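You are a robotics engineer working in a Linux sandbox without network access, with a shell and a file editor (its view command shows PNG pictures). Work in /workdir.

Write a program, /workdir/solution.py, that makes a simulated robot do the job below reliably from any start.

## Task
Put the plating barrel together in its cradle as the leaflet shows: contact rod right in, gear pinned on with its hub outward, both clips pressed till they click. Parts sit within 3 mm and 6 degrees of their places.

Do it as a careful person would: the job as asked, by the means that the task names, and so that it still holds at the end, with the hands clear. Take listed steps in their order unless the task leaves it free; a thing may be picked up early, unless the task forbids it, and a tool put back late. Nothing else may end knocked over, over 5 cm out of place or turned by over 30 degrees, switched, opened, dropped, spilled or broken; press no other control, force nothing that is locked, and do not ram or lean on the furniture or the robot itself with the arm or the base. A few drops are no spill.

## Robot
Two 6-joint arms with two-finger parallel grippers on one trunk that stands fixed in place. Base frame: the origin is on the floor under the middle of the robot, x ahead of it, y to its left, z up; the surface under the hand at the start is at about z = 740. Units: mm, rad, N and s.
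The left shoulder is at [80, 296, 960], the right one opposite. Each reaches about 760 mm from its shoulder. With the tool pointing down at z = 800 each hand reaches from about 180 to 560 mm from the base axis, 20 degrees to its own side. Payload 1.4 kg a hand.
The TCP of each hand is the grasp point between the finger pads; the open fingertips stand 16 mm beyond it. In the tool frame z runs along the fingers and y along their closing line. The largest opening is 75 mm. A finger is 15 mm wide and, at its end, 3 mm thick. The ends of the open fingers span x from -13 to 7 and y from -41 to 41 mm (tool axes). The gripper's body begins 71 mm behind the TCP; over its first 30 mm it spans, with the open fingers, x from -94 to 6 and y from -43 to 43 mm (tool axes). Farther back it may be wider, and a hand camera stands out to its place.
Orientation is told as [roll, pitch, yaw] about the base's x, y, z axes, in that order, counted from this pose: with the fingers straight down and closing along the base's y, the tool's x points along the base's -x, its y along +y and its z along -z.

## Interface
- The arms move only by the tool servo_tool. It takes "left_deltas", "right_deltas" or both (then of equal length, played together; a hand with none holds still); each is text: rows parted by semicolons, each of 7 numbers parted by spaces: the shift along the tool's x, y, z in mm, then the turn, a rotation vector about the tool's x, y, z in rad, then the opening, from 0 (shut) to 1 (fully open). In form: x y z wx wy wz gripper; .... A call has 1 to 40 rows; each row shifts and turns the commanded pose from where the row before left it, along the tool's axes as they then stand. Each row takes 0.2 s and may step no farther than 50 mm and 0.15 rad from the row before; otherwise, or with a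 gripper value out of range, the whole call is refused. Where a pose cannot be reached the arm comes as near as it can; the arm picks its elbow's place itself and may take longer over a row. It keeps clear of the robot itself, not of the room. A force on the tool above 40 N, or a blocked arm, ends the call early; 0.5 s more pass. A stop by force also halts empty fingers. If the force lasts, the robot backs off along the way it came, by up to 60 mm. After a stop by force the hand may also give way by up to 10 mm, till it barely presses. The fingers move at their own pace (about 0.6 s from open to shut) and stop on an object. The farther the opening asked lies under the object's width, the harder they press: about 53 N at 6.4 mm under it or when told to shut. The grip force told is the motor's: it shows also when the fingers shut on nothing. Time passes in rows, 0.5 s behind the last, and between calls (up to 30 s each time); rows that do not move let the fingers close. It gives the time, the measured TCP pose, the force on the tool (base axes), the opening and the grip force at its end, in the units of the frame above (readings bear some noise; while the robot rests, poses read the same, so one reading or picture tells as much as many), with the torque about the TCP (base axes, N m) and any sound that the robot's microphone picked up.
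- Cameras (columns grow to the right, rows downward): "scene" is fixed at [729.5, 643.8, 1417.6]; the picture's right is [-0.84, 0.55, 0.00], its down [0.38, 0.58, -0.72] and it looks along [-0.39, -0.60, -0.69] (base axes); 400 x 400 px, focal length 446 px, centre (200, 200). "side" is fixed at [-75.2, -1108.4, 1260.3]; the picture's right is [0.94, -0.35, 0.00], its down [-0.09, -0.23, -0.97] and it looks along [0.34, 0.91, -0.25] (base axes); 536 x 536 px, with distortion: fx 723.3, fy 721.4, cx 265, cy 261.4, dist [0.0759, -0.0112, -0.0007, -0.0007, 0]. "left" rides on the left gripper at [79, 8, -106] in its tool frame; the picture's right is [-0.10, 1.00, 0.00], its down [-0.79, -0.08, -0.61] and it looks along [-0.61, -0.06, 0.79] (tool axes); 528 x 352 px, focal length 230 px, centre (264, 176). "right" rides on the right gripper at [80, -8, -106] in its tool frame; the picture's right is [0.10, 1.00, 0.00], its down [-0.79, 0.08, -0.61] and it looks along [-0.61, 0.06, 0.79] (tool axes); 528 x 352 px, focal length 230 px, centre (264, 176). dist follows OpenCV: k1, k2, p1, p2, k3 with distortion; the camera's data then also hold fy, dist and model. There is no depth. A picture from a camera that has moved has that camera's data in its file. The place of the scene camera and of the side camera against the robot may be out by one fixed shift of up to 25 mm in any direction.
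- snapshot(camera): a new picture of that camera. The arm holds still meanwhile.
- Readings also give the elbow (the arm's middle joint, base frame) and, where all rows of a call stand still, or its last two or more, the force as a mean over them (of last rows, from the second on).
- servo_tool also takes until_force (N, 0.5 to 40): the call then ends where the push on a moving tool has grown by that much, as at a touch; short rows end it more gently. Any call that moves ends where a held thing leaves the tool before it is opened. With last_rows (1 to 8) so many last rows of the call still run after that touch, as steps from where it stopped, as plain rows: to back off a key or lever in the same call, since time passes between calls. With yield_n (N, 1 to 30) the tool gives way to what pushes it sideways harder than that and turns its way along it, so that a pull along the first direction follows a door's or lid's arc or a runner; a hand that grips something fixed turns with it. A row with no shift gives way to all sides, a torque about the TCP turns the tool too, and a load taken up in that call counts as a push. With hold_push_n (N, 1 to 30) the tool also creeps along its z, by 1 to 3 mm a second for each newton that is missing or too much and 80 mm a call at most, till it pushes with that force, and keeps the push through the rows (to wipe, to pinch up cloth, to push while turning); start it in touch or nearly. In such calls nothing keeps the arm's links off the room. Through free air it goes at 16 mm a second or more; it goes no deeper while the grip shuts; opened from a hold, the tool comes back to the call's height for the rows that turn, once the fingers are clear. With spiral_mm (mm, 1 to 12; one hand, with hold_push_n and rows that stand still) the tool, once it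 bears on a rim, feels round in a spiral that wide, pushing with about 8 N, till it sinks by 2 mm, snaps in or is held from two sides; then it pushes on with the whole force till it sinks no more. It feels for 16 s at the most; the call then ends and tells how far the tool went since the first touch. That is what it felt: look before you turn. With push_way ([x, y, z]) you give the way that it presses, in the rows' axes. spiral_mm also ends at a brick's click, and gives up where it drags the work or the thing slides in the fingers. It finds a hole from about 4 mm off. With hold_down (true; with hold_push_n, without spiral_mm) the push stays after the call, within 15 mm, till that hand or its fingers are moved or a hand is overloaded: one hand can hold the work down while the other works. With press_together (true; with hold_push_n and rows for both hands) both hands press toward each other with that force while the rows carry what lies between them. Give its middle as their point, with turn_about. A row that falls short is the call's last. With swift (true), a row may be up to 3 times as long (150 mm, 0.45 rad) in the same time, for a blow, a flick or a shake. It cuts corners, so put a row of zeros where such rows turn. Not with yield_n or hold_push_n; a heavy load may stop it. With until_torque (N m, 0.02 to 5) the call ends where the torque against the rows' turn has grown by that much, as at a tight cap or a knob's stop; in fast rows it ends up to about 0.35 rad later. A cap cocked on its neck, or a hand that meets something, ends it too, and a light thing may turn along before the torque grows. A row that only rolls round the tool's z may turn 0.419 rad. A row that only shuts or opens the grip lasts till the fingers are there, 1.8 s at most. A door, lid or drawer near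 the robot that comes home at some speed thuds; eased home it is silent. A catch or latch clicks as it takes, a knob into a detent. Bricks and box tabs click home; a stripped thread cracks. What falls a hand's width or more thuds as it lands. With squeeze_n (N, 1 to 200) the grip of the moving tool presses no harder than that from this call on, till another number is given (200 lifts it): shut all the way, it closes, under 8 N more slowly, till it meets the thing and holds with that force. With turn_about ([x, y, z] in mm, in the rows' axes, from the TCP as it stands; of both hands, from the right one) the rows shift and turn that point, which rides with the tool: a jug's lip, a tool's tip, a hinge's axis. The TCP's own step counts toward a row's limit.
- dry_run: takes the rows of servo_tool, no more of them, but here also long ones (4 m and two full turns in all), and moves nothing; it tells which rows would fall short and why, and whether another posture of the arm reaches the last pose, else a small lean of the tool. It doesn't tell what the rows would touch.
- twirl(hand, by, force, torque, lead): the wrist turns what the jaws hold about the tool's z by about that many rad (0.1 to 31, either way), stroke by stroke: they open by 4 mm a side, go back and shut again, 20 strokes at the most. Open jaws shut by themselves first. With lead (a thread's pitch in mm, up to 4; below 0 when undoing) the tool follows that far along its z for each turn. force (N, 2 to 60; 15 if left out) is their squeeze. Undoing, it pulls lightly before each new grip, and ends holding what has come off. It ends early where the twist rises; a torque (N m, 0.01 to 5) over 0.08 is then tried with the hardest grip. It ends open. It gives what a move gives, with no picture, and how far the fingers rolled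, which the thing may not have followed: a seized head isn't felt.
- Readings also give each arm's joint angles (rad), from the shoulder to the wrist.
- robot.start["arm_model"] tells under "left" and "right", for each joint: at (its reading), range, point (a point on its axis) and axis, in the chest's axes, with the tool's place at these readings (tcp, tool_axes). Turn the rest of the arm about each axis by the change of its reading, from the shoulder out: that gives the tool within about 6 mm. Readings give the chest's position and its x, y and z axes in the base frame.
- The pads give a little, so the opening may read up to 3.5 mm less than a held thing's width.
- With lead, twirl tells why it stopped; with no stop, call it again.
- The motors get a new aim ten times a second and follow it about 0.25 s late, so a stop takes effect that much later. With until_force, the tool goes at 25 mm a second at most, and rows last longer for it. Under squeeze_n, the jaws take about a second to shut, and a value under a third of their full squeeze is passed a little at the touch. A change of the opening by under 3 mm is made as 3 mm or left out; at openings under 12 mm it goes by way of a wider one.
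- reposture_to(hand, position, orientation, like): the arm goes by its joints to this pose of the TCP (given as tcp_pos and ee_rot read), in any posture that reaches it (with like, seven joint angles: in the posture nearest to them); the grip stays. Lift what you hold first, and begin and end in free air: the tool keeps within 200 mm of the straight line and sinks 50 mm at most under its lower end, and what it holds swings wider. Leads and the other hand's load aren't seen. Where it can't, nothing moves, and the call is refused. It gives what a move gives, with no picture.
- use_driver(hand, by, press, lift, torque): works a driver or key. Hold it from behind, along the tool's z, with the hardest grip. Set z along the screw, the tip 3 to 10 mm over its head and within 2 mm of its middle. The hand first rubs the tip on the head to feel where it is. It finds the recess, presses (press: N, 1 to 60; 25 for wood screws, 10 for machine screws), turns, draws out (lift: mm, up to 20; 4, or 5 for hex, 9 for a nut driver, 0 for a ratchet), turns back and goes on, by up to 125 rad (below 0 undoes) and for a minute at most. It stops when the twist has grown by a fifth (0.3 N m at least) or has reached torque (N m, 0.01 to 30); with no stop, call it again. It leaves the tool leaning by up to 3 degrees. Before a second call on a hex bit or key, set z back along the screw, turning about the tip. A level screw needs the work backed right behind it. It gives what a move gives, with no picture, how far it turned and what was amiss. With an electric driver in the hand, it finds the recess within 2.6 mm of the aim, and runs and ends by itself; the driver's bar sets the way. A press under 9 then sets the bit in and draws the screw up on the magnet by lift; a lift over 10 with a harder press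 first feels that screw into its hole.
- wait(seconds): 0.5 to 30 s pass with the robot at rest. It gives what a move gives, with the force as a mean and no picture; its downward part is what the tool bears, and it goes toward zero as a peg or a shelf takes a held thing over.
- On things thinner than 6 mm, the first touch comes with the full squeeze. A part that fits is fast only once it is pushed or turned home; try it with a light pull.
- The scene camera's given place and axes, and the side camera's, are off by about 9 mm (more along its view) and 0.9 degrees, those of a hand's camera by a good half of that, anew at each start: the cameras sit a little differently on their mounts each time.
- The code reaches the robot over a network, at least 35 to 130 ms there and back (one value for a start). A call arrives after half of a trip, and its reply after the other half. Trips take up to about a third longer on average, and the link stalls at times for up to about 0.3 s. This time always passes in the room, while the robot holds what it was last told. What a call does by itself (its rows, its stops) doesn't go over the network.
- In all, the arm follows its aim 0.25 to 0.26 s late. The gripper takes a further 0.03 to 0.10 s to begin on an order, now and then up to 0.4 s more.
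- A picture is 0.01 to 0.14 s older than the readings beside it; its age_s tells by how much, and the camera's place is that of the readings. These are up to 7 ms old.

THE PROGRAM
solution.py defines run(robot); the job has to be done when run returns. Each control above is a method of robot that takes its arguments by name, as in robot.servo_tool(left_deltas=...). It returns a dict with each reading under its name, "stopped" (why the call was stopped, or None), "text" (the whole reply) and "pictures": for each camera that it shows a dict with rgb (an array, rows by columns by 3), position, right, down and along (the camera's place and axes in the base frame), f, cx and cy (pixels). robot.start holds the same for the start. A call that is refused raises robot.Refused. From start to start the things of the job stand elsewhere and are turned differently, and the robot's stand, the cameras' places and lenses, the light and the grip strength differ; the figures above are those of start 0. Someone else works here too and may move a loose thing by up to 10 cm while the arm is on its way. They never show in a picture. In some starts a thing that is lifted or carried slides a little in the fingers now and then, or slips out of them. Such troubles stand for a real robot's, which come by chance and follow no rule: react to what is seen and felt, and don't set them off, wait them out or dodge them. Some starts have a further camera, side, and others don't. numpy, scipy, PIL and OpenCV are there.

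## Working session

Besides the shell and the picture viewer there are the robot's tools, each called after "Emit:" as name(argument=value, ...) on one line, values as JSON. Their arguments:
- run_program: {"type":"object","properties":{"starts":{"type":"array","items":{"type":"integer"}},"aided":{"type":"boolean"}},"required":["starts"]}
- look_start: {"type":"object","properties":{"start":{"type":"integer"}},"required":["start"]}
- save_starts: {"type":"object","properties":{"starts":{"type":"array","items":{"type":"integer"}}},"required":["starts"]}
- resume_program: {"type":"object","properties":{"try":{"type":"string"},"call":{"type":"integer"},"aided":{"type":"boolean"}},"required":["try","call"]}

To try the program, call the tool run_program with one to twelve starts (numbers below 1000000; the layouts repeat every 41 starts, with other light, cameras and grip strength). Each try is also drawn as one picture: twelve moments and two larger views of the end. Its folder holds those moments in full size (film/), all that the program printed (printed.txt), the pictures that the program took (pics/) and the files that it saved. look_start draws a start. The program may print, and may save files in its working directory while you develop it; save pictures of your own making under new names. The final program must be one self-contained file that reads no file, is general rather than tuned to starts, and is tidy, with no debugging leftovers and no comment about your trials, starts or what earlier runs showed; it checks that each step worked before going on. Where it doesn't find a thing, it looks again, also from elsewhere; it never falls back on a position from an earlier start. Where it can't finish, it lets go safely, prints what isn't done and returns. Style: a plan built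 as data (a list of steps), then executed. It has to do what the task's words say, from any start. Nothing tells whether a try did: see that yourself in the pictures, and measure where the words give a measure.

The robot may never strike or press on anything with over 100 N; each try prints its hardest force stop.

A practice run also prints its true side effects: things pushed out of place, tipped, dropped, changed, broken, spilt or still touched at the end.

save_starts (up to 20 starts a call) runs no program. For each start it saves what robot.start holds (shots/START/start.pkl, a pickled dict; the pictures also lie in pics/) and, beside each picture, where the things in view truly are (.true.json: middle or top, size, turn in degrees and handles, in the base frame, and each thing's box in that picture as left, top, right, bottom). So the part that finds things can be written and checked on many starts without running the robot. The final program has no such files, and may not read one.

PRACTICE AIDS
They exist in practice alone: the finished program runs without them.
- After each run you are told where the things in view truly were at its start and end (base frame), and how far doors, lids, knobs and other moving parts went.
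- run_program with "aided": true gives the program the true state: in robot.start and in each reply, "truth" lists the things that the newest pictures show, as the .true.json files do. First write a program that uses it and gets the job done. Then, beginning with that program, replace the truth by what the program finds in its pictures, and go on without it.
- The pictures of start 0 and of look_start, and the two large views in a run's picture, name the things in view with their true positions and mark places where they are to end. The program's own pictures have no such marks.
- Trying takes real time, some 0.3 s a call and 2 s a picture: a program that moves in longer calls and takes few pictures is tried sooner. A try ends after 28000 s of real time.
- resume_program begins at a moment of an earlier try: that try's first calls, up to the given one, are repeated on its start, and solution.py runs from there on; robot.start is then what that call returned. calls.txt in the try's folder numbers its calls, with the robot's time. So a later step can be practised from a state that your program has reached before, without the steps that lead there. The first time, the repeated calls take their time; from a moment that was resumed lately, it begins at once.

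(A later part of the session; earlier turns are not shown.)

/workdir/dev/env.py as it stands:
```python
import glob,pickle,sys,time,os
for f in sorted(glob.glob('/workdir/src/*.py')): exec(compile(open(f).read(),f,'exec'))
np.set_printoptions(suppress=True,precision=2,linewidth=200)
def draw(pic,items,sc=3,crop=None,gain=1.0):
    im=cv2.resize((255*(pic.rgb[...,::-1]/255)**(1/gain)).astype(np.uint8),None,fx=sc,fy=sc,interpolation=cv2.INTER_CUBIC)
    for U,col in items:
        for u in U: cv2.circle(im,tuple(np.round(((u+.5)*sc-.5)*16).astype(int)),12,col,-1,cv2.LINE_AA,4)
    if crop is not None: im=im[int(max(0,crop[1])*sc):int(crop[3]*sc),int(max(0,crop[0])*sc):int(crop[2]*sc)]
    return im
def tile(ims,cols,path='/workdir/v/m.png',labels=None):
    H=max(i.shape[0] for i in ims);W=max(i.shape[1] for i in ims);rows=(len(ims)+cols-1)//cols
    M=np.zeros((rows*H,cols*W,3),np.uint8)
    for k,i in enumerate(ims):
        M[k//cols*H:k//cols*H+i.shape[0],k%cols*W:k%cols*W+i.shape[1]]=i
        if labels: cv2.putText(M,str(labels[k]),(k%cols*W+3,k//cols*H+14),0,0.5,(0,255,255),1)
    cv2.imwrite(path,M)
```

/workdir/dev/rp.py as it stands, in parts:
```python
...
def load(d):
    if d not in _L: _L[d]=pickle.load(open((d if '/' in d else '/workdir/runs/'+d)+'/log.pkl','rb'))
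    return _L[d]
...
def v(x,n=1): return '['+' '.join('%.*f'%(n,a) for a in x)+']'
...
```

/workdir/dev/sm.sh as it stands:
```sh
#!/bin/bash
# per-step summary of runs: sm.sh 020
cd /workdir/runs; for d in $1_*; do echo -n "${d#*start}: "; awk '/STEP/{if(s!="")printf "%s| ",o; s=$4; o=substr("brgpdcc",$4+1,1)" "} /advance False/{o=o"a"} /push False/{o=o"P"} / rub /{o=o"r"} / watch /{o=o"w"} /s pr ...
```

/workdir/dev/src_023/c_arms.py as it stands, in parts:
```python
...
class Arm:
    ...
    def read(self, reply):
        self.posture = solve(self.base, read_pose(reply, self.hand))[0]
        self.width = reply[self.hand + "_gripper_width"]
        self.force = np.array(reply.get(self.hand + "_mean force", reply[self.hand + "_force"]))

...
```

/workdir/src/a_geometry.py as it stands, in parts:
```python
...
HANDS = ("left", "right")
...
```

Emit:
run_program(starts=[41,45,52,53,54,56,57,58,59,61], aided=true)

```text
start 41: the program ran to its end; ended at 987 s after 458 calls; force stops 0; side effects: none; picture: runs/023_start41/film.png
truly, at the start (base frame, mm): baffle plate middle [375.0, 230.0, 785.0], turned -90.0 degrees; contact rod middle [595.0, 274.0, 755.0], turned 90.0 degrees; drive gear middle [391.0, -17.0, 749.0], turned 91.0 degrees; lock pin middle [559.0, -38.0, 746.0], turned 153.0 degrees; barrel door middle [496.0, 300.0, 753.0], turned -110.0 degrees; door clip middle [394.0, -82.0, 755.0], turned -83.0 degrees; door clip middle [463.0, -127.0, 755.0], turned 180.0 degrees
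truly, at the end (base frame, mm): baffle plate middle [495.0, 100.0, 812.0], turned 116.0 degrees; contact rod middle [494.0, 145.0, 808.0], turned -178.0 degrees; drive gear middle [495.0, 6.0, 808.0], turned 180.0 degrees; lock pin middle [495.0, -11.0, 813.0], turned -177.0 degrees; barrel door middle [495.0, 100.0, 867.0], turned -89.0 degrees; door clip middle [495.0, 145.0, 867.0], turned -90.0 degrees; door clip middle [495.0, 55.0, 867.0], turned 90.0 degrees
gear onto the shaft, hub outward: the gear is not where it was
The barrel is put together.
t 987 cpu 159 MB 484

start 45: the program ran to its end; ended at 899 s after 419 calls; force stops 0; side effects: none; picture: runs/023_start45/film.png
truly, at the start (base frame, mm): baffle plate middle [325.0, 80.0, 785.0], turned -90.0 degrees; contact rod middle [545.0, 123.0, 755.0], turned 90.0 degrees; drive gear middle [371.0, -249.0, 749.0], turned -5.0 degrees; lock pin middle [637.0, -315.0, 746.0], turned -154.0 degrees; barrel door middle [314.0, -46.0, 753.0], turned -88.0 degrees; door clip middle [463.0, -273.0, 755.0], turned 180.0 degrees; door clip middle [345.0, -345.0, 755.0], turned 177.0 degrees; barrel drum middle [445.0, -63.0, 814.0], turned -90.0 degrees
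truly, at the end (base frame, mm): baffle plate middle [446.0, -49.0, 812.0], turned -94.0 degrees; contact rod middle [446.0, -5.0, 808.0], turned -173.0 degrees; drive gear middle [446.0, -143.0, 808.0], turned 136.0 degrees; lock pin middle [446.0, -160.0, 813.0], turned -172.0 degrees; barrel door middle [446.0, -48.0, 867.0], turned -90.0 degrees; door clip middle [446.0, -4.0, 867.0], turned -90.0 degrees; door clip middle [446.0, -94.0, 867.0], turned -90.0 degrees
pin through the shaft: the fingers met something above the pin
The barrel is put together.
t 899 cpu 151 MB 437

start 52: the program ran to its end; ended at 809 s after 420 calls; force stops 0; side effects: none; picture: runs/023_start52/film.png
truly, at the start (base frame, mm): baffle plate middle [325.0, 130.0, 785.0], turned -90.0 degrees; contact rod middle [545.0, 174.0, 755.0], turned 90.0 degrees; drive gear middle [318.0, -134.0, 749.0], turned -138.0 degrees; lock pin middle [531.0, -123.0, 746.0], turned 87.0 degrees; barrel door middle [318.0, 41.0, 753.0], turned -164.0 degrees; door clip middle [385.0, -227.0, 755.0], turned -154.0 degrees; door clip middle [505.0, -244.0, 755.0], turned -102.0 degrees; barrel drum middle [445.0, -13.0, 814.0], turned -90.0 degrees
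truly, at the end (base frame, mm): baffle plate middle [445.0, -1.0, 812.0], turned -90.0 degrees; contact rod middle [445.0, 43.0, 808.0], turned -4.0 degrees; drive gear middle [446.0, -95.0, 808.0], turned -180.0 degrees; lock pin middle [447.0, -112.0, 813.0], turned 149.0 degrees; barrel door middle [445.0, 0.0, 867.0], turned 91.0 degrees; door clip middle [445.0, 44.0, 867.0], turned -90.0 degrees; door clip middle [446.0, -46.0, 867.0], turned -89.0 degrees
The barrel is put together.
t 809 cpu 154 MB 444

start 53: the program did not end by itself; ended at 729 s after 376 calls; force stops 0; side effects: barrel clip is still touched; picture: runs/023_start53/film.png
truly, at the start (base frame, mm): baffle plate middle [275.0, 130.0, 785.0], turned -90.0 degrees; contact rod middle [495.0, 174.0, 755.0], turned 90.0 degrees; drive gear middle [277.0, -283.0, 749.0], turned -117.0 degrees; lock pin middle [489.0, -85.0, 746.0], turned -129.0 degrees; barrel door middle [305.0, 235.0, 753.0], turned 180.0 degrees; door clip middle [285.0, -89.0, 755.0], turned 22.0 degrees; door clip middle [357.0, -179.0, 755.0], turned 67.0 degrees; barrel drum middle [395.0, -13.0, 814.0], turned -90.0 degrees; barrel leaflet middle [631.0, 62.0, 873.0], turned -90.0 degrees
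truly, at the end (base frame, mm): baffle plate middle [394.0, 0.0, 812.0], turned -104.0 degrees; contact rod middle [394.0, 44.0, 808.0], turned -38.0 degrees; drive gear middle [394.0, -96.0, 808.0], turned -29.0 degrees; lock pin middle [394.0, -111.0, 813.0], turned -148.0 degrees; barrel door middle [394.0, 0.0, 867.0], turned -90.0 degrees; door clip middle [394.0, 45.0, 887.0], turned 90.0 degrees; door clip middle [394.0, -45.0, 867.0], turned 90.0 degrees; barrel drum middle [394.0, -13.0, 814.0], turned -90.0 degrees; barrel leaflet middle [631.0, 62.0, 873.0], turned -90.0 degrees

start 54: the program ran to its end; ended at 943 s after 460 calls; force stops 0; side effects: none; picture: runs/023_start54/film.png
truly, at the start (base frame, mm): baffle plate middle [425.0, 230.0, 785.0], turned -90.0 degrees; contact rod middle [645.0, 273.0, 755.0], turned 90.0 degrees; drive gear middle [443.0, -115.0, 749.0], turned -30.0 degrees; lock pin middle [581.0, -238.0, 746.0], turned 98.0 degrees; barrel door middle [421.0, 97.0, 753.0], turned -78.0 degrees; door clip middle [570.0, -103.0, 755.0], turned 95.0 degrees; door clip middle [518.0, -205.0, 755.0], turned -34.0 degrees; barrel drum middle [545.0, 87.0, 814.0], turned -90.0 degrees
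truly, at the end (base frame, mm): baffle plate middle [544.0, 101.0, 812.0], turned -96.0 degrees; contact rod middle [544.0, 144.0, 808.0], turned -3.0 degrees; drive gear middle [544.0, 6.0, 808.0], turned -1.0 degrees; lock pin middle [544.0, -10.0, 813.0], turned 175.0 degrees; barrel door middle [544.0, 101.0, 867.0], turned -90.0 degrees; door clip middle [545.0, 146.0, 867.0], turned 89.0 degrees; door clip middle [544.0, 56.0, 867.0], turned -90.0 degrees
The barrel is put together.
t 943 cpu 140 MB 440

start 56: the program ran to its end; ended at 817 s after 408 calls; force stops 0; side effects: none; picture: runs/023_start56/film.png
truly, at the start (base frame, mm): baffle plate middle [375.0, 180.0, 785.0], turned -90.0 degrees; contact rod middle [595.0, 224.0, 755.0], turned 90.0 degrees; drive gear middle [385.0, -81.0, 749.0], turned 114.0 degrees; lock pin middle [650.0, -227.0, 746.0], turned -109.0 degrees; barrel door middle [491.0, 239.0, 753.0], turned 111.0 degrees; door clip middle [505.0, -185.0, 755.0], turned -63.0 degrees; door clip middle [504.0, -236.0, 755.0], turned -107.0 degrees
truly, at the end (base frame, mm): baffle plate middle [495.0, 50.0, 812.0], turned -97.0 degrees; contact rod middle [495.0, 93.0, 808.0], turned -174.0 degrees; drive gear middle [496.0, -45.0, 808.0], turned 0.0 degrees; lock pin middle [497.0, -62.0, 813.0], turned 177.0 degrees; barrel door middle [495.0, 50.0, 867.0], turned 90.0 degrees; door clip middle [496.0, 4.0, 867.0], turned -89.0 degrees; door clip middle [495.0, 94.0, 867.0], turned 90.0 degrees
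The barrel is put together.
t 817 cpu 155 MB 438

start 57: the program ran to its end; ended at 811 s after 369 calls; force stops 0; side effects: none; picture: runs/023_start57/film.png
truly, at the start (base frame, mm): baffle plate middle [275.0, 130.0, 785.0], turned -90.0 degrees; contact rod middle [495.0, 174.0, 755.0], turned 90.0 degrees; drive gear middle [257.0, -137.0, 749.0], turned -32.0 degrees; lock pin middle [521.0, -260.0, 746.0], turned -29.0 degrees; barrel door middle [263.0, 1.0, 753.0], turned -70.0 degrees; door clip middle [487.0, -95.0, 755.0], turned -58.0 degrees; door clip middle [340.0, -175.0, 755.0], turned -16.0 degrees; barrel drum middle [395.0, -13.0, 814.0], turned -90.0 degrees
truly, at the end (base frame, mm): baffle plate middle [396.0, 1.0, 812.0], turned -107.0 degrees; contact rod middle [396.0, 44.0, 808.0], turned -174.0 degrees; drive gear middle [396.0, -94.0, 808.0], turned -68.0 degrees; lock pin middle [396.0, -111.0, 813.0], turned 180.0 degrees; barrel door middle [396.0, 1.0, 867.0], turned -90.0 degrees; door clip middle [396.0, 45.0, 867.0], turned -90.0 degrees; door clip middle [396.0, -45.0, 867.0], turned 91.0 degrees
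The barrel is put together.
t 811 cpu 164 MB 411

start 58: the program ran to its end; ended at 939 s after 417 calls; force stops 0; side effects: barrel door is still touched; picture: runs/023_start58/film.png
truly, at the start (base frame, mm): baffle plate middle [375.0, 130.0, 785.0], turned -90.0 degrees; contact rod middle [595.0, 174.0, 755.0], turned 90.0 degrees; drive gear middle [447.0, -148.0, 749.0], turned 74.0 degrees; lock pin middle [660.0, -269.0, 746.0], turned 47.0 degrees; barrel door middle [356.0, 13.0, 753.0], turned -93.0 degrees; door clip middle [529.0, -174.0, 755.0], turned -162.0 degrees; door clip middle [448.0, -305.0, 755.0], turned -50.0 degrees; barrel drum middle [495.0, -13.0, 814.0], turned -90.0 degrees
truly, at the end (base frame, mm): baffle plate middle [496.0, 2.0, 812.0], turned -92.0 degrees; contact rod middle [495.0, 45.0, 808.0], turned -180.0 degrees; drive gear middle [496.0, -93.0, 808.0], turned 0.0 degrees; lock pin middle [497.0, -110.0, 813.0], turned 163.0 degrees; barrel door middle [374.0, -3.0, 831.0], turned -103.0 degrees; door clip middle [529.0, -174.0, 755.0], turned -162.0 degrees; door clip middle [448.0, -305.0, 755.0], turned -50.0 degrees; barrel drum middle [496.0, -12.0, 814.0], turned -90.0 degrees; barrel leaflet middle [745.0, 7.0, 873.0], turned -89.0 degrees
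door onto the collar: the left arm stopped short (stopped in row 7 (left hand): the held thing left the tool; the commanded pose is now the measured one)
door onto the collar: the left arm stopped short (stopped in row 6 (left hand): the held thing left the tool; the commanded pose is now the measured one)
door onto the collar: the right arm stopped short (out of reach)
door onto the collar: the left arm stopped short (out of reach)
door onto the collar: the left arm stopped short (out of reach)
door onto the collar: the left arm stopped short (out of reach)
door onto the collar: the left arm stopped short (out of reach)
door onto the collar: the left arm stopped short (out of reach)
gave up on the door
the left arm stopped short (out of reach)
the left arm stopped short (out of reach)
Not done: door onto the collar; clip at the gear's end; clip at the rod's end
t 939 cpu 228 MB 497

start 59: the program ran to its end; ended at 702 s after 367 calls; force stops 0; side effects: none; picture: runs/023_start59/film.png
truly, at the start (base frame, mm): baffle plate middle [275.0, 130.0, 785.0], turned -90.0 degrees; contact rod middle [495.0, 174.0, 755.0], turned 90.0 degrees; drive gear middle [307.0, -234.0, 749.0], turned -156.0 degrees; lock pin middle [484.0, -320.0, 746.0], turned -109.0 degrees; barrel door middle [258.0, 11.0, 753.0], turned -122.0 degrees; door clip middle [343.0, -160.0, 755.0], turned -121.0 degrees; door clip middle [398.0, -279.0, 755.0], turned -21.0 degrees; barrel drum middle [395.0, -13.0, 814.0], turned -90.0 degrees
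truly, at the end (base frame, mm): baffle plate middle [395.0, 1.0, 812.0], turned -92.0 degrees; contact rod middle [395.0, 45.0, 808.0], turned -6.0 degrees; drive gear middle [395.0, -93.0, 808.0], turned -180.0 degrees; lock pin middle [396.0, -110.0, 813.0], turned 177.0 degrees; barrel door middle [395.0, 1.0, 867.0], turned -90.0 degrees; door clip middle [395.0, -44.0, 867.0], turned -90.0 degrees; door clip middle [395.0, 46.0, 867.0], turned 90.0 degrees
The barrel is put together.
t 702 cpu 161 MB 395

start 61: the program ran to its end; ended at 933 s after 499 calls; force stops 0; side effects: none; picture: runs/023_start61/film.png
truly, at the start (base frame, mm): baffle plate middle [475.0, 180.0, 785.0], turned -90.0 degrees; contact rod middle [695.0, 223.0, 755.0], turned 90.0 degrees; drive gear middle [467.0, -78.0, 749.0], turned -78.0 degrees; lock pin middle [637.0, -65.0, 746.0], turned -69.0 degrees; barrel door middle [495.0, 64.0, 753.0], turned 96.0 degrees; door clip middle [569.0, -113.0, 755.0], turned -94.0 degrees; door clip middle [488.0, -214.0, 755.0], turned -178.0 degrees
truly, at the end (base frame, mm): baffle plate middle [596.0, 51.0, 812.0], turned -91.0 degrees; contact rod middle [596.0, 94.0, 808.0], turned -1.0 degrees; drive gear middle [596.0, -45.0, 808.0], turned -179.0 degrees; lock pin middle [595.0, -61.0, 813.0], turned -137.0 degrees; barrel door middle [596.0, 51.0, 867.0], turned 90.0 degrees; door clip middle [596.0, 95.0, 867.0], turned -90.0 degrees; door clip middle [596.0, 5.0, 867.0], turned 90.0 degrees
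contact rod right in: the fingers missed the contact rod
pin through the shaft: the right arm cannot reach there
The barrel is put together.
t 933 cpu 146 MB 490
```

```bash
cd /workdir; bash dev/sm.sh 023; ls -la runs/023_start53 | head -30; cat runs/023_start53/printed.txt; tail -12 runs/023_start53/trace.txt | cut -c1-300; tail -5 runs/023_start53/calls.txt | cut -c1-300
```

```text
41: b wararar| r wp| g Tdw| p d| d w| c w| c   978s
45: b w| r w| g | p dTw| d w| c | c w  890s
52: b warp| r w| g | p d| d w| c | c w  800s
53: b war| r w| g | p d| d w| c | c   726s
54: b war| r wp| g w| p d| d w| c w| c d  936s
56: b w| r wp| g | p | d w| c | c d  808s
57: b war| r w| g | p | d w| c | c   803s
58: b wararararar| r wp| g | p dd| d TTTTTTTTTT  929s
59: b w| r w| g | p | d w| c a| c w  693s
61: b w| r Twp| g | p dT| d w| c aa| c w  926s
total 1496
drwxr-xr-x  4 agent agent    4096 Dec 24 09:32 .
drwxr-xr-x 73 agent agent    4096 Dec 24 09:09 ..
-rw-r--r--  1 agent agent    8384 Jan  1  1970 calls.txt
drwxr-xr-x  2 agent agent    4096 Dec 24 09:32 film
-rw-r--r--  1 agent agent 1004295 Jan  1  1970 film.png
drwxr-xr-x  2 agent agent    4096 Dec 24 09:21 pics
-rw-r--r--  1 agent agent       0 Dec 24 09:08 printed.txt
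-rw-r--r--  1 agent agent  120077 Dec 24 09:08 solution.py
-rw-r--r--  1 agent agent    8205 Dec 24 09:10 state0.pkl
-rw-r--r--  1 agent agent   20268 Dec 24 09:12 state1.pkl
-rw-r--r--  1 agent agent   26017 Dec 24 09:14 state2.pkl
-rw-r--r--  1 agent agent   40282 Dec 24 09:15 state3.pkl
-rw-r--r--  1 agent agent   75053 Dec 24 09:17 state4.pkl
-rw-r--r--  1 agent agent   84971 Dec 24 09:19 state5.pkl
-rw-r--r--  1 agent agent   90266 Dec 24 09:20 state6.pkl
-rw-r--r--  1 agent agent   10070 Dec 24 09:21 trace.txt
353  672s  grip 37 -> 37.1
354  674s STEP 6 clip at the rod's end
356  682s locate clip 0.42 [-111 -90 -53] [ 0.1 -2.   0.4]
356  682s choose left direct merit 1.7 width 14 lean 11 spot cpu 62
360  702s  pregrasp q 0.55 [0.2 -1.1 -0.0][-0.1 -0.1 -0.3] [ 1.  -1.4  0.3]
367  710s  lower 0.4 miss [0.2 0.1 -0.4] F [-1 0 2]
368  712s  grip 0 -> 12.8
372  722s   move 25:26.4[0.2 0.4]F-2 x2 aside [0.0 0.0 0.0] trim [2.4 -1.9 0.3]
373  722s  held 0.45 tip [-0.4 0.1 -0.1] turn [0.2 -0.4 -0.3] w 12.8 
373  722s  drum 0.67/103 ribs -0.7 mouth [0.1 0.5 -0.5] [-0.4 0.0 -0.0]
373  722s  measured True ERR [0.4 -0.0 -0.9]
375  726s   move 19:20.3[-0.4 0.4]F1 x2 aside [0.0 0.0 0.0] trim [1.8 -2.2 -0.4]
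372 722.3 s servo_tool
373 722.4 s snapshot
374 723.9 s servo_tool
375 725.6 s servo_tool
376 728.6 s snapshot
```

```bash
cd /workdir; sed -n '/STEP 4/,$p' runs/023_start58/trace.txt | cut -c1-260
```

```text
349  701s STEP 4 door onto the collar
352  714s locate door 0.48 [-142 12 -55] [-2.9 -6.6 -0. ]
352  714s choose left direct merit 1.3 width 12 lean 30 spot cpu 143
354  719s  pregrasp q 0.48 [1.8 0.9 0.6][-0.5 -0.1 0.4] [-1.1 -5.7  0.5]
360  728s  lower 0.5 miss [0.5 -0.1 -0.5] F [-0 1 2]
361  729s  grip 0 -> 11.3
362  732s TROUBLE Trouble('the left arm stopped short (stopped in row 7 (left hand): the held thing left the tool; the commanded pose is now the measured one)')
367  744s locate door 0.39 [-140 12 -55] [-2.  -7.1  0.2]
367  744s choose left direct merit 1.1 width 32 lean 24 spot cpu 149
369  754s  pregrasp q 0.43 [-0.9 -2.0 -0.2][0.1 -0.5 0.6] [-0.7 -5.3 -0. ]
376  764s  lower 1.5 miss [0.6 0.0 -1.5] F [-0 -0 2]
377  766s  grip 0 -> 31.2
379  771s TROUBLE Trouble('the left arm stopped short (stopped in row 6 (left hand): the held thing left the tool; the commanded pose is now the measured one)')
384  783s locate door 0.44 [-130 -3 -55] [-0.5 -5.3 -0.2]
384  783s choose left direct merit 0.8 width 12 lean 30 spot cpu 158
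386  796s  pregrasp q 0.51 [0.3 0.3 0.4][0.4 -0.5 -0.1] [-0.8 -5.5  0.2]
392  805s  lower 1.4 miss [-0.4 0.4 -1.4] F [-0 0 2]
393  807s  grip 0 -> 11.3
397  816s   move 19:18.2[-0.5 -0.2]F-1 x2 aside [0.0 0.0 0.0] trim [1.5 -0.1 2.5]
398  816s  drum 0.50/55  mouth [4.0 -1.6 -0.9] [-0.2 -0.0 -0.0]
398  816s  measured False ERR [-1.4 2.4 3.8]
400  844s TROUBLE Trouble('the right arm stopped short (out of reach)')
402  847s put away
403  850s TROUBLE Trouble('the left arm stopped short (out of reach)')
404  852s put away
405  860s TROUBLE Trouble('the left arm stopped short (out of reach)')
406  862s put away
407  874s TROUBLE Trouble('the left arm stopped short (out of reach)')
408  876s put away
409  889s TROUBLE Trouble('the left arm stopped short (out of reach)')
410  891s put away
411  894s TROUBLE Trouble('the left arm stopped short (out of reach)')
412  895s put away
413  908s TROUBLE Trouble('the left arm stopped short (out of reach)')
414  910s put away
415  929s TROUBLE Trouble('the left arm stopped short (out of reach)')
```

```bash
cd /workdir; ls -la --time-style=full-iso runs/023_start53/pics | tail -6; ls -la --time-style=full-iso runs/023_start53/ runs/023_start54/ | cut -c30-; python -c "import scipy,numpy,cv2;print(scipy.__version__,numpy.__version__,cv2.__version__)"; free -m; dmesg 2>/dev/null | tail -5; cat /sys/fs/cgroup/memory.max /sys/fs/cgroup/memory.events 2>/dev/null; df -h /workdir | tail -1; ps aux | head -20
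```

```text
-rw-r--r-- 1 agent agent    193 1970-01-01 00:00:00.000000000 +0000 405_left.json
-rw-r--r-- 1 agent agent 245728 1970-01-01 00:00:00.000000000 +0000 405_left.png
-rw-r--r-- 1 agent agent    195 1970-01-01 00:00:00.000000000 +0000 418_left.json
-rw-r--r-- 1 agent agent 252295 1970-01-01 00:00:00.000000000 +0000 418_left.png
-rw-r--r-- 1 agent agent    195 1970-01-01 00:00:00.000000000 +0000 421_left.json
-rw-r--r-- 1 agent agent 251299 1970-01-01 00:00:00.000000000 +0000 421_left.png


4096 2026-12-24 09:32:57.591283007 +0000 .
4096 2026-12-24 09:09:24.467346469 +0000 ..
8384 1970-01-01 00:00:00.000000000 +0000 calls.txt
4096 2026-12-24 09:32:57.551283009 +0000 film
4295 1970-01-01 00:00:00.000000000 +0000 film.png
4096 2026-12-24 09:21:36.859313578 +0000 pics
   0 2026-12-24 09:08:02.555350147 +0000 printed.txt
0077 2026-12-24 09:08:01.996184851 +0000 solution.py
8205 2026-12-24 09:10:36.940118002 +0000 state0.pkl
0268 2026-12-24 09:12:37.058662298 +0000 state1.pkl
6017 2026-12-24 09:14:38.025397831 +0000 state2.pkl
0282 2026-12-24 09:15:53.497046644 +0000 state3.pkl
5053 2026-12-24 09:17:53.123299445 +0000 state4.pkl
4971 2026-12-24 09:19:03.620429122 +0000 state5.pkl
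0266 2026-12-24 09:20:09.129760509 +0000 state6.pkl
0070 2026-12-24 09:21:29.647313902 +0000 trace.txt



 4096 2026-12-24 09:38:05.783269167 +0000 .
 4096 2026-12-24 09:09:24.467346469 +0000 ..
10294 1970-01-01 00:00:00.000000000 +0000 calls.txt
 4096 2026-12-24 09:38:05.659269172 +0000 film
92824 1970-01-01 00:00:00.000000000 +0000 film.png
49404 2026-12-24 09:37:21.675271147 +0000 log.pkl
 4096 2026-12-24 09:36:46.510416006 +0000 pics
   49 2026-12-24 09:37:21.687271147 +0000 printed.txt
20077 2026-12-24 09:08:43.178103702 +0000 solution.py
 8222 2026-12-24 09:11:42.166521331 +0000 state0.pkl
20184 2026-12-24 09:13:34.132555150 +0000 state1.pkl
25852 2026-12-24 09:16:04.731001691 +0000 state2.pkl
40449 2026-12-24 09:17:46.180540888 +0000 state3.pkl
75055 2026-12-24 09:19:31.423682128 +0000 state4.pkl
85054 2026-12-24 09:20:41.789102758 +0000 state5.pkl
90288 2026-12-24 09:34:42.051480173 +0000 state6.pkl
12022 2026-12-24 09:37:15.559271422 +0000 trace.txt
1.16.1 2.3.5 4.12.0
               total        used        free      shared  buff/cache   available
Mem:            3984         371        3278          13         564        3612
Swap:              0           0           0
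/dev/vda        252G  5.2G   76G   7% /
USER       PID %CPU %MEM    VSZ   RSS TTY      STAT START   TIME COMMAND
root         1  0.3  0.3  67532 14868 ?        S<Ll Dec23   2:27 /process_api --firecracker-init --addr 0.0.0.0:2024 --max-ws-buffer-size 32768 --block-local-connections --log-vsock-port 5002 --control-vsock-port 5001 --listen-vsock-port 2024 --tcp-readiness-only --auth-required
root         2  0.0  0.0      0     0 ?        S    Dec23   0:00 [kthreadd]
root         3  0.0  0.0      0     0 ?        S    Dec23   0:00 [pool_workqueue_release]
root         4  0.0  0.0      0     0 ?        I<   Dec23   0:00 [kworker/R-rcu_gp]
root         5  0.0  0.0      0     0 ?        I<   Dec23   0:00 [kworker/R-sync_wq]
root         6  0.0  0.0      0     0 ?        I<   Dec23   0:00 [kworker/R-kvfree_rcu_reclaim]
root         7  0.0  0.0      0     0 ?        I<   Dec23   0:00 [kworker/R-slub_flushwq]
root         8  0.0  0.0      0     0 ?        I<   Dec23   0:00 [kworker/R-netns]
root        10  0.0  0.0      0     0 ?        I<   Dec23   0:00 [kworker/0:0H-kblockd]
root        13  0.0  0.0      0     0 ?        I<   Dec23   0:00 [kworker/R-mm_percpu_wq]
root        14  0.0  0.0      0     0 ?        S    Dec23   0:00 [ksoftirqd/0]
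root        15  0.0  0.0      0     0 ?        I    Dec23   0:03 [rcu_preempt]
root        16  0.0  0.0      0     0 ?        S    Dec23   0:00 [rcu_exp_par_gp_kthread_worker/0]
root        17  0.0  0.0      0     0 ?        S    Dec23   0:00 [rcu_exp_gp_kthread_worker]
root        18  0.0  0.0      0     0 ?        S    Dec23   0:00 [migration/0]
root        19  0.0  0.0      0     0 ?        I<   Dec23   0:00 [kworker/R-vmap_drain]
root        20  0.0  0.0      0     0 ?        I<   Dec23   0:00 [kworker/R-vmap_drain_helpers]
root        21  0.0  0.0      0     0 ?        S    Dec23   0:00 [cpuhp/0]
root        22  0.0  0.0      0     0 ?        S    Dec23   0:00 [cpuhp/1]
```

```bash
cd /workdir; sed -n '1,/^class Picture/p' src/b_vision.py; sed -n '135,200p' src/a_geometry.py
```

```text
# ---------------------------------------------------------------- shapes, and fitting them to pictures

class Shape:
    """A thing as convex solids, with points along the edges that a camera can see."""

    def __init__(self, step):
        self.step = step
        self.points, self.tangents, self.weights = np.zeros((0, 3)), np.zeros((0, 3)), np.zeros(0)
        self.hulls, self.solids, self.rounds, self.bounds = [], [], [], np.zeros((0, 4))

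    def add(self, points, tangents, weight):
        self.points = np.vstack([self.points, points])
        self.tangents = np.vstack([self.tangents, unit(tangents)])
        self.weights = np.r_[self.weights, np.full(len(points), weight)]

    def path(self, points, weight=1.0, shut=False):
        points = np.array(points, float)
        for a, b in zip(points, np.roll(points, -1, 0) if shut else points[1:]):
            length = np.linalg.norm(b - a)
            n = max(1, round((length - 2) / self.step))
            along = 0.5 + ((np.arange(n) + 0.5) / n - 0.5) * max(0, 1 - 2 / length)
            self.add(a + np.outer(along, b - a), np.tile(b - a, (n, 1)), weight)

    def ring(self, centre, axis, radius, weight=1.0):
        points = circle(np.array(centre, float), axis, radius, max(8, round(6.3 * radius / self.step)))
        self.add(points, np.cross(axis, points - centre), weight)

    def solid(self, points):
        points = np.array(points, float)
        self.hulls.append(points)
        self.solids.append(faces(points))
        self.bounds = np.vstack([self.bounds, bound(points)])

    def prism(self, near, far, weight=1.0):
        self.solid(np.vstack([near, far]))
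        if weight:
            self.path(near, weight, True)
            self.path(far, weight, True)
            for edge in zip(near, far):
                self.path(edge, weight)

    def box(self, x, y, z, weight=1.0):
        base = [(x[0], y[0]), (x[1], y[0]), (x[1], y[1]), (x[0], y[1])]
        self.prism([(*p, z[0]) for p in base], [(*p, z[1]) for p in base], weight)

    def soft_box(self, x, y, z, radius, weight=1.0):
        """A box with rounded edges, of which only the outline is trusted."""
        inner = corners(*[(low + radius, high - radius) for low, high in (x, y, z)])
        self.solid((inner[:, None] + radius * unit(corners(*[(-1, 0, 1)] * 3))).reshape(-1, 3))
        self.rounds += [(a, b, (radius, radius), weight * 25 / np.linalg.norm(a - b))
                        for a, b in itertools.combinations(inner, 2) if (a != b).sum() == 1]

    def round(self, a, b, radii, rims=(1, 1), weight=1.0):
        a, b = np.array(a, float), np.array(b, float)
        self.solid(np.vstack([circle(a, b - a, radii[0], 16), circle(b, b - a, radii[1], 16)]))
        for centre, radius, rim in zip((a, b), radii, rims):
            if rim:
                self.ring(centre, b - a, radius, rim)
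        if weight:
            self.rounds.append((a, b, radii, weight))

    def edges(self, eye):
        """The sharp edges, and the outlines of the round solids as seen from there."""
        points, tangents, weights = [self.points], [self.tangents], [self.weights]
        for a, b, (ra, rb), weight in self.rounds:
            axis = unit(b - a)
            toward = eye - a - axis * ((eye - a) @ axis)
            lean = min(0.99, (ra + rb) / 2 / (np.linalg.norm(toward) + 1e-9))
            n = max(2, round(np.linalg.norm(b - a) / self.step))
            for sign in (1, -1):
                out = lean * unit(toward) + sign * np.sqrt(1 - lean ** 2) * np.cross(axis, unit(toward))
                side = b + rb * out - a - ra * out
                points.append(a + ra * out + np.outer((np.arange(n) + 0.5) / n, side))
                tangents.append(np.tile(unit(side), (n, 1)))
                weights.append(np.full(n, weight))
        return np.vstack(points), np.vstack(tangents), np.concatenate(weights)

    def hides(self, eye, points, grow=-0.15):
        hidden = np.zeros(len(points), bool)
        if not (len(points) and self.solids):
            return hidden
        target = bound(points)
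        line, middles = target[:3] - eye, self.bounds[:, :3] - eye
        along = np.clip(middles @ line / (line @ line), 0, 1)
        near = np.linalg.norm(middles - np.outer(along, line), axis=1) < self.bounds[:, 3] + target[3] + 2 * abs(grow)
        for planes in itertools.compress(self.solids, near):
            slope = (points - eye) @ planes[:, :3].T
            at = (grow - planes[:, :3] @ eye - planes[:, 3]) / np.where(np.abs(slope) < 1e-9, 1e-9, slope)
            hidden |= np.where(slope < 0, at, 0).max(1) < np.where(slope >= 0, at, 1).min(1).clip(max=1)
        return hidden


class Lens:
    """What a hand camera would see. A view takes a shape into the camera's frame."""

    def __init__(self, data):
        self.focal = data["f"]
        self.centre = np.array([data["cx"], data["cy"]]) - 0.5
        self.size = np.array(data["rgb"].shape[1::-1])

    def project(self, points):
        return points[..., :2] / np.maximum(points[..., 2:], 1) * self.focal + self.centre

    def rays(self, pixels):
        return np.c_[(pixels - self.centre) / self.focal, np.ones(len(pixels))]

    def open_to(self, points, covers):
        """Which points lie in the picture, clear of the covers: (shape, view, growth) each."""
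        pixels = self.project(points)
        seen = (points[:, 2] > 15) & (pixels > 2).all(1) & (pixels < self.size - 3).all(1)
        for shape, view, grow in covers:
            back = inv(view)
            seen[seen] = ~shape.hides(back[:3, 3], put(back, points[seen]), grow)
        return seen

    def outline(self, shape, view, covers=()):
        """The edge points in sight, with their pixels, their normals in the picture and their weights."""
        points, tangents, weights = shape.edges(inv(view)[:3, 3])
        seen = self.open_to(put(view, points), [(shape, view, -0.15), *covers])
        points, pixels = points[seen], self.project(put(view, points[seen]))
        run = self.project(put(view, points + tangents[seen])) - pixels
        spacing = np.minimum(1, np.linalg.norm(run, axis=1) * shape.step / 3)
        return points, pixels, unit(run[:, ::-1] * [-1, 1]), weights[seen] * spacing

    def slopes(self, view, points, normals):
        """How far edge points move along their normals as the shape shifts and turns in its own frame."""
        at = put(view, points)
        push = (self.focal / at[:, 2:] * np.c_[normals, -(normals * at[:, :2]).sum(1) / at[:, 2]]) @ view[:3, :3]
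        return np.c_[push, np.cross(points, push)]


TINTS = {"red": lambda warm, sun: (warm > 0.3) & (warm > 1.6 * sun + 0.45),
         "yellow": lambda warm, sun: (sun > 0.3) & (sun > 1.3 * warm + 0.15),
         "green": lambda warm, sun: (warm < -0.18) & (sun > -0.07),
         "blue": lambda warm, sun: (warm < -0.1) & (sun < -0.1) & (warm + sun < -0.33),
         "grey": lambda warm, sun: (warm < 0.08) & (sun < 0.02),
         "cream": lambda warm, sun: (np.abs(warm) < 0.075) & (np.abs(sun - 0.02) < 0.09) & (sun > warm - 0.065)}


class Picture(Lens):
    """The move M, carried out about a point."""
    return shift(point) @ M @ shift(-np.asarray(point, float))


def spread_out(points, n):
    """n of the points, far from each other."""
    chosen, far = [], np.linalg.norm(points - points.mean(0), axis=1)
    for _ in range(n):
        chosen.append(points[far.argmax()])
        near = np.linalg.norm(points - chosen[-1], axis=1)
        far = near if len(chosen) == 1 else np.minimum(far, near)
    return np.array(chosen)


HERE = np.eye(4)
DOWN = spin(1, np.pi)
EXACT = sure(*[0.01] * 3, *[0.0001] * 3)


# ---------------------------------------------------------------- arm kinematics
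# A posture: the shoulder's yaw, three pitches (shoulder, elbow, wrist), the wrist's side swing and its roll.

LOW = np.array([-2.55, -1.536, -1.536, -3.107, -1.536, -2.06])
HIGH = np.array([2.55, 2.059, 1.483, -0.035, 1.536, 2.06])
LINKS = shift([(0, 0, 0), (20, 0, 0), (0, 0, 264), (245, 0, 60), (0, 0, -74), (0, 0, 0)])
AXES = (2, 1, 1, 1, 0, 2)
STIFFNESS = np.array([400, 350, 350, 24, 24, 24]) * 1000    # N mm a radian
FLANGE = DOWN @ shift(44, 0, 166.3)


def chain(base, posture):
    """The frames of the six joints and of the tool."""
    frames = [base]
    for k in range(6):
        frames.append(frames[-1] @ LINKS[k] @ spin(AXES[k], posture[..., k]))
    return frames[1:] + [frames[-1] @ FLANGE]


def solve(base, tool):
    """The posture for a tool pose, and by how many radians it stays inside the joints' ranges."""
    wrist = inv(base) @ tool @ inv(FLANGE)
    x, y, z = np.moveaxis(wrist[..., :3, 3], -1, 0)
    yaw = np.arctan2(y, x)
    R = spin(2, -yaw) @ wrist
    pitch = np.arctan2(R[..., 0, 2], R[..., 2, 2])
    swing = -np.arcsin(np.clip(R[..., 1, 2], -1, 1))
    roll = np.arctan2(R[..., 1, 0], R[..., 1, 1])
    out, up = np.hypot(x, y) - 20 + 74 * np.sin(pitch), z + 74 * np.cos(pitch)
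    upper, fore = 264, np.hypot(245, 60)
    cosine = (out ** 2 + up ** 2 - upper ** 2 - fore ** 2) / (2 * upper * fore)
    bend = np.arccos(np.clip(cosine, -1, 1))
    shoulder = np.arctan2(out, up) - np.arctan2(fore * np.sin(bend), upper + fore * np.cos(bend))
    elbow = bend - np.arctan2(245, 60)
    posture = np.stack([yaw, shoulder, elbow, pitch - shoulder - elbow, swing, roll], -1)
    room = np.minimum(posture - LOW, HIGH - posture).min(-1)
    return posture, np.minimum(room, 0.6 * (bend - 0.22))


def read_pose(reply, hand):
    return frame(Rotation.from_euler("xyz", reply[hand + "_ee_rot"]).as_matrix(), reply[hand + "_tcp_pos"]) @ DOWN
```

```bash
cd /workdir; export OMP_NUM_THREADS=1; cat > /tmp/a.py <<'EOF'
exec(open('/workdir/dev/rp.py').read())
L=load('023_start58')
for i in list(range(396,416)):
    n,kw,r=L['log'][i]
    print(i,n,[ (k,len(v.split(';'))) for k,v in kw.items() if isinstance(v,str)],r.get('t'),r.get('stopped'))
    if n!='snapshot':
        for h in HANDS: print('   ',h,r[h+'_tcp_pos'],r[h+'_joint angles'],r[h+'_force'])
    if 'out of reach' in r['text']: print(r['text'][:600])
EOF
python /tmp/a.py
```

```text
396 servo_tool [('left_deltas', 2)] 815.7 None
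    left [493.9, -3.6, 906.5] [0.532, 0.871, 0.0, 0.897, 1.044, 1.114, -0.969] [7.4, -3.9, -0.9]
    right [379.6, -455.3, 1285.5] [-0.457, -0.347, 0.0, 1.473, 0.607, 1.562, 0.01] [0.7, -0.1, 0.2]
397 snapshot [('camera', 1)] None None
398 servo_tool [('right_deltas', 40)] 840.6 None
    left [493.9, -3.7, 907.3] [0.534, 0.867, 0.0, 0.899, 1.042, 1.114, -0.965] [2.4, -0.5, -0.7]
    right [409.2, -171.9, 1097.4] [0.59, -0.045, 0.0, 1.6, 0.864, 2.098, -0.117] [-0.2, 0.0, 1.1]
399 servo_tool [('right_deltas', 22)] 844.0 None
    left [493.9, -3.7, 907.4] [0.534, 0.867, 0.0, 0.899, 1.042, 1.115, -0.963] [3.2, -1.1, -0.3]
    right [280.5, 19.4, 996.5] [1.148, 0.101, 0.0, 1.761, 0.716, 2.011, 0.021] [-0.9, -1.3, 1.6]
t: 844.0
left_tcp_pos: [493.9, -3.7, 907.4]
left_ee_rot: [0.037, -0.557, -1.586]
left_force: [3.2, -1.1, -0.3]
left_torque: [-0.01, 0.02, -0.04]
left_gripper_width: 11.3
left_gripper_force: 52.9
left_joint angles: [0.534, 0.867, 0.0, 0.899, 1.042, 1.115, -0.963]
left_elbow: [251.0, 186.8, 1131.0]
right_tcp_pos: [280.5, 19.4, 996.5]
right_ee_rot: [-0.427, -0.574, 1.126]
right_force: [-0.9, -1.3, 1.6]
right_torque: [-0.04, 0.05, 0.02]
right_gripper_width: 74.9
right_gripper_force: 0.1
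right_joint angles: [1.148, 0.101, 0.0, 1.761, 0.716, 2.011, 0.021]
right_elbow: [78.9, -258.1, 1223.0]
right ha
400 wait [] 845.7 None
    left [493.9, -3.7, 907.5] [0.534, 0.867, 0.0, 0.899, 1.042, 1.115, -0.963] [2.2, -1.3, -0.2]
    right [281.5, 20.6, 997.3] [1.148, 0.101, 0.0, 1.761, 0.707, 2.012, 0.021] [0.2, 0.2, 0.9]
401 servo_tool [('left_deltas', 4)] 847.4 None
    left [496.8, -4.9, 924.6] [0.532, 0.867, 0.0, 0.836, 1.086, 1.115, -0.965] [-4.5, 2.6, -0.8]
    right [281.5, 20.6, 997.2] [1.148, 0.101, 0.0, 1.761, 0.707, 2.012, 0.021] [-0.5, -0.3, 1.1]
402 servo_tool [('left_deltas', 14)] 849.9 None
    left [498.0, -7.5, 947.6] [0.536, 0.881, 0.0, 0.721, 1.169, 1.114, -0.965] [-6.1, 3.4, -2.9]
    right [281.5, 20.5, 997.0] [1.148, 0.101, 0.0, 1.763, 0.707, 2.014, 0.021] [-0.6, -0.3, 0.8]
t: 849.9
left_tcp_pos: [498.0, -7.5, 947.6]
left_ee_rot: [0.075, -0.574, -1.609]
left_force: [-6.1, 3.4, -2.9]
left_torque: [-0.04, -0.03, -0.05]
left_gripper_width: 11.3
left_gripper_force: 53.8
left_joint angles: [0.536, 0.881, 0.0, 0.721, 1.169, 1.114, -0.965]
left_elbow: [252.0, 186.1, 1128.1]
left hand out of reach, approached as far as the arm can: row 3 (row 3: the arm would meet the other arm; short by 18.0 mm and 0.017 rad)
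right_tcp_pos: [281.5, 20.5, 997.0]
right_ee_rot: [-0.429, -0.581, 1.124]
right_force: [-0.6, -0.3, 0.8]
right_torque: [-0.01, 0.05, 0.03]
right_gripper_width: 74.
403 wait [] 851.5 None
    left [497.2, -6.9, 947.7] [0.536, 0.883, 0.0, 0.717, 1.176, 1.114, -0.965] [-7.0, 3.5, -2.5]
    right [281.5, 20.5, 996.9] [1.148, 0.101, 0.0, 1.763, 0.707, 2.014, 0.021] [-0.3, -0.2, 0.9]
404 servo_tool [('left_deltas', 22)] 860.1 None
    left [370.5, -7.7, 857.9] [0.642, 0.515, 0.0, 1.717, 0.592, 0.984, -1.056] [0.9, -0.5, 1.0]
    right [281.6, 20.4, 996.5] [1.147, 0.101, 0.0, 1.763, 0.705, 2.014, 0.023] [0.0, 0.3, 0.4]
t: 860.1
left_tcp_pos: [370.5, -7.7, 857.9]
left_ee_rot: [0.017, -0.658, -1.801]
left_force: [0.9, -0.5, 1.0]
left_torque: [-0.03, 0.08, 0.0]
left_gripper_width: 10.9
left_gripper_force: 53.7
left_joint angles: [0.642, 0.515, 0.0, 1.717, 0.592, 0.984, -1.056]
left_elbow: [180.0, 210.0, 1189.9]
left hand out of reach, approached as far as the arm can: row 18 (row 18: the arm would meet the other arm; short by 19.0 mm and 0.052 rad)
right_tcp_pos: [281.6, 20.4, 996.5]
right_ee_rot: [-0.429, -0.581, 1.124]
right_force: [0.0, 0.3, 0.4]
right_torque: [-0.06, 0.04, 0.07]
right_gripper_width: 74.9
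ri
405 wait [] 861.7 None
    left [370.6, -7.0, 856.6] [0.644, 0.515, 0.0, 1.723, 0.585, 0.988, -1.061] [-0.9, -0.3, -0.1]
    right [281.6, 20.5, 996.5] [1.147, 0.101, 0.0, 1.763, 0.705, 2.014, 0.023] [-0.2, 0.0, 0.2]
406 servo_tool [('left_deltas', 40)] 874.2 None
    left [371.4, -6.7, 856.4] [0.642, 0.515, 0.0, 1.723, 0.585, 0.991, -1.065] [-2.8, 1.8, 0.0]
    right [281.7, 20.5, 996.3] [1.147, 0.101, 0.0, 1.763, 0.705, 2.014, 0.023] [-0.7, 0.0, -0.1]
t: 874.2
left_tcp_pos: [371.4, -6.7, 856.4]
left_ee_rot: [0.028, -0.651, -1.813]
left_force: [-2.8, 1.8, 0.0]
left_torque: [0.03, 0.07, 0.0]
left_gripper_width: 10.9
left_gripper_force: 52.4
left_joint angles: [0.642, 0.515, 0.0, 1.723, 0.585, 0.991, -1.065]
left_elbow: [180.0, 210.0, 1189.9]
left hand out of reach, approached as far as the arm can: row 3 (row 3: the arm would meet the other arm; short by 5.0 mm and 0.0 rad)
right_tcp_pos: [281.7, 20.5, 996.3]
right_ee_rot: [-0.431, -0.581, 1.124]
right_force: [-0.7, 0.0, -0.1]
right_torque: [-0.07, 0.07, 0.03]
right_gripper_width: 74.9
right_
407 wait [] 876.0 None
    left [371.5, -6.7, 856.4] [0.642, 0.515, 0.0, 1.723, 0.585, 0.991, -1.065] [-2.1, 1.4, -0.8]
    right [281.7, 20.5, 996.3] [1.147, 0.101, 0.0, 1.763, 0.705, 2.014, 0.023] [-0.1, 0.0, -0.3]
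408 servo_tool [('left_deltas', 40)] 888.9 None
    left [371.9, -6.9, 856.5] [0.642, 0.515, 0.0, 1.721, 0.585, 0.993, -1.066] [-0.7, 0.6, -1.3]
    right [281.8, 20.6, 996.3] [1.147, 0.103, 0.0, 1.763, 0.705, 2.014, 0.023] [-0.3, -0.2, 0.3]
t: 888.9
left_tcp_pos: [371.9, -6.9, 856.5]
left_ee_rot: [0.031, -0.651, -1.815]
left_force: [-0.7, 0.6, -1.3]
left_torque: [0.0, 0.06, -0.01]
left_gripper_width: 10.9
left_gripper_force: 52.8
left_joint angles: [0.642, 0.515, 0.0, 1.721, 0.585, 0.993, -1.066]
left_elbow: [180.0, 210.0, 1189.9]
left hand out of reach, approached as far as the arm can: row 2 (row 2: the arm would meet the other arm; short by 5.0 mm and 0.0 rad)
right_tcp_pos: [281.8, 20.6, 996.3]
right_ee_rot: [-0.431, -0.581, 1.122]
right_force: [-0.3, -0.2, 0.3]
right_torque: [-0.03, 0.04, 0.02]
right_gripper_width: 74.9
righ
409 wait [] 890.8 None
    left [371.9, -6.9, 856.5] [0.642, 0.515, 0.0, 1.721, 0.585, 0.993, -1.066] [-0.3, -0.4, -0.9]
    right [281.8, 20.6, 996.3] [1.147, 0.103, 0.0, 1.763, 0.703, 2.014, 0.023] [0.3, -0.8, 0.0]
410 servo_tool [('left_deltas', 40)] 893.6 None
    left [371.8, -6.9, 856.4] [0.642, 0.517, 0.0, 1.721, 0.585, 0.993, -1.066] [-0.8, 0.5, 0.0]
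    right [281.9, 20.6, 996.3] [1.147, 0.103, 0.0, 1.763, 0.703, 2.016, 0.023] [-1.3, 0.1, 0.8]
t: 893.6
left_tcp_pos: [371.8, -6.9, 856.4]
left_ee_rot: [0.031, -0.651, -1.815]
left_force: [-0.8, 0.5, 0.0]
left_torque: [0.02, 0.07, 0.01]
left_gripper_width: 10.9
left_gripper_force: 52.9
left_joint angles: [0.642, 0.517, 0.0, 1.721, 0.585, 0.993, -1.066]
left_elbow: [180.0, 210.0, 1189.9]
left hand out of reach, approached as far as the arm can: row 2 (row 2: the arm would meet the other arm; short by 5.0 mm and 0.017 rad)
right_tcp_pos: [281.9, 20.6, 996.3]
right_ee_rot: [-0.431, -0.581, 1.122]
right_force: [-1.3, 0.1, 0.8]
right_torque: [-0.02, 0.05, 0.06]
right_gripper_width: 74.9
righ
411 wait [] 895.3 None
    left [371.8, -6.9, 856.4] [0.642, 0.517, 0.0, 1.721, 0.585, 0.993, -1.066] [-0.6, 0.4, -1.0]
    right [281.9, 20.6, 996.3] [1.147, 0.103, 0.0, 1.763, 0.703, 2.016, 0.023] [-0.7, -0.6, -0.6]
412 servo_tool [('left_deltas', 40)] 907.7 None
    left [371.9, -7.0, 856.3] [0.642, 0.517, 0.0, 1.721, 0.585, 0.993, -1.066] [-0.7, 0.3, -0.4]
    right [282.0, 20.7, 996.3] [1.147, 0.103, 0.0, 1.763, 0.703, 2.016, 0.023] [-0.1, -0.2, -0.2]
t: 907.7
left_tcp_pos: [371.9, -7.0, 856.3]
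left_ee_rot: [0.031, -0.651, -1.817]
left_force: [-0.7, 0.3, -0.4]
left_torque: [-0.05, 0.06, 0.03]
left_gripper_width: 10.9
left_gripper_force: 53.3
left_joint angles: [0.642, 0.517, 0.0, 1.721, 0.585, 0.993, -1.066]
left_elbow: [180.0, 210.0, 1189.9]
left hand out of reach, approached as far as the arm can: row 3 (row 3: the arm would meet the other arm; short by 4.0 mm and 0.0 rad)
right_tcp_pos: [282.0, 20.7, 996.3]
right_ee_rot: [-0.431, -0.583, 1.122]
right_force: [-0.1, -0.2, -0.2]
right_torque: [-0.1, 0.04, 0.06]
right_gripper_width: 74.9
rig
413 wait [] 909.5 None
    left [372.0, -7.0, 856.3] [0.642, 0.517, 0.0, 1.721, 0.585, 0.993, -1.066] [-1.1, -0.4, -0.6]
    right [282.0, 20.7, 996.3] [1.147, 0.103, 0.0, 1.763, 0.703, 2.016, 0.023] [0.2, 0.2, -0.4]
414 servo_tool [('left_deltas', 40)] 929.4 None
    left [372.1, -6.9, 856.2] [0.642, 0.517, 0.0, 1.721, 0.583, 0.995, -1.066] [0.2, 0.3, -0.2]
    right [282.1, 20.8, 996.3] [1.147, 0.103, 0.0, 1.763, 0.703, 2.016, 0.024] [0.6, 0.3, -0.1]
t: 929.4
left_tcp_pos: [372.1, -6.9, 856.2]
left_ee_rot: [0.033, -0.651, -1.817]
left_force: [0.2, 0.3, -0.2]
left_torque: [-0.01, 0.04, 0.03]
left_gripper_width: 10.9
left_gripper_force: 52.7
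left_joint angles: [0.642, 0.517, 0.0, 1.721, 0.583, 0.995, -1.066]
left_elbow: [180.0, 210.0, 1189.9]
left hand out of reach, approached as far as the arm can: row 2 (row 2: the arm would meet the other arm; short by 5.0 mm and 0.0 rad)
right_tcp_pos: [282.1, 20.8, 996.3]
right_ee_rot: [-0.431, -0.583, 1.122]
right_force: [0.6, 0.3, -0.1]
right_torque: [-0.03, 0.01, 0.04]
right_gripper_width: 74.9
right
415 wait [] 931.1 None
    left [372.1, -6.9, 856.2] [0.642, 0.517, 0.0, 1.721, 0.583, 0.995, -1.068] [-1.1, 0.9, -0.2]
    right [282.1, 20.8, 996.3] [1.147, 0.103, 0.0, 1.763, 0.703, 2.016, 0.024] [-0.6, 0.2, -0.3]
```

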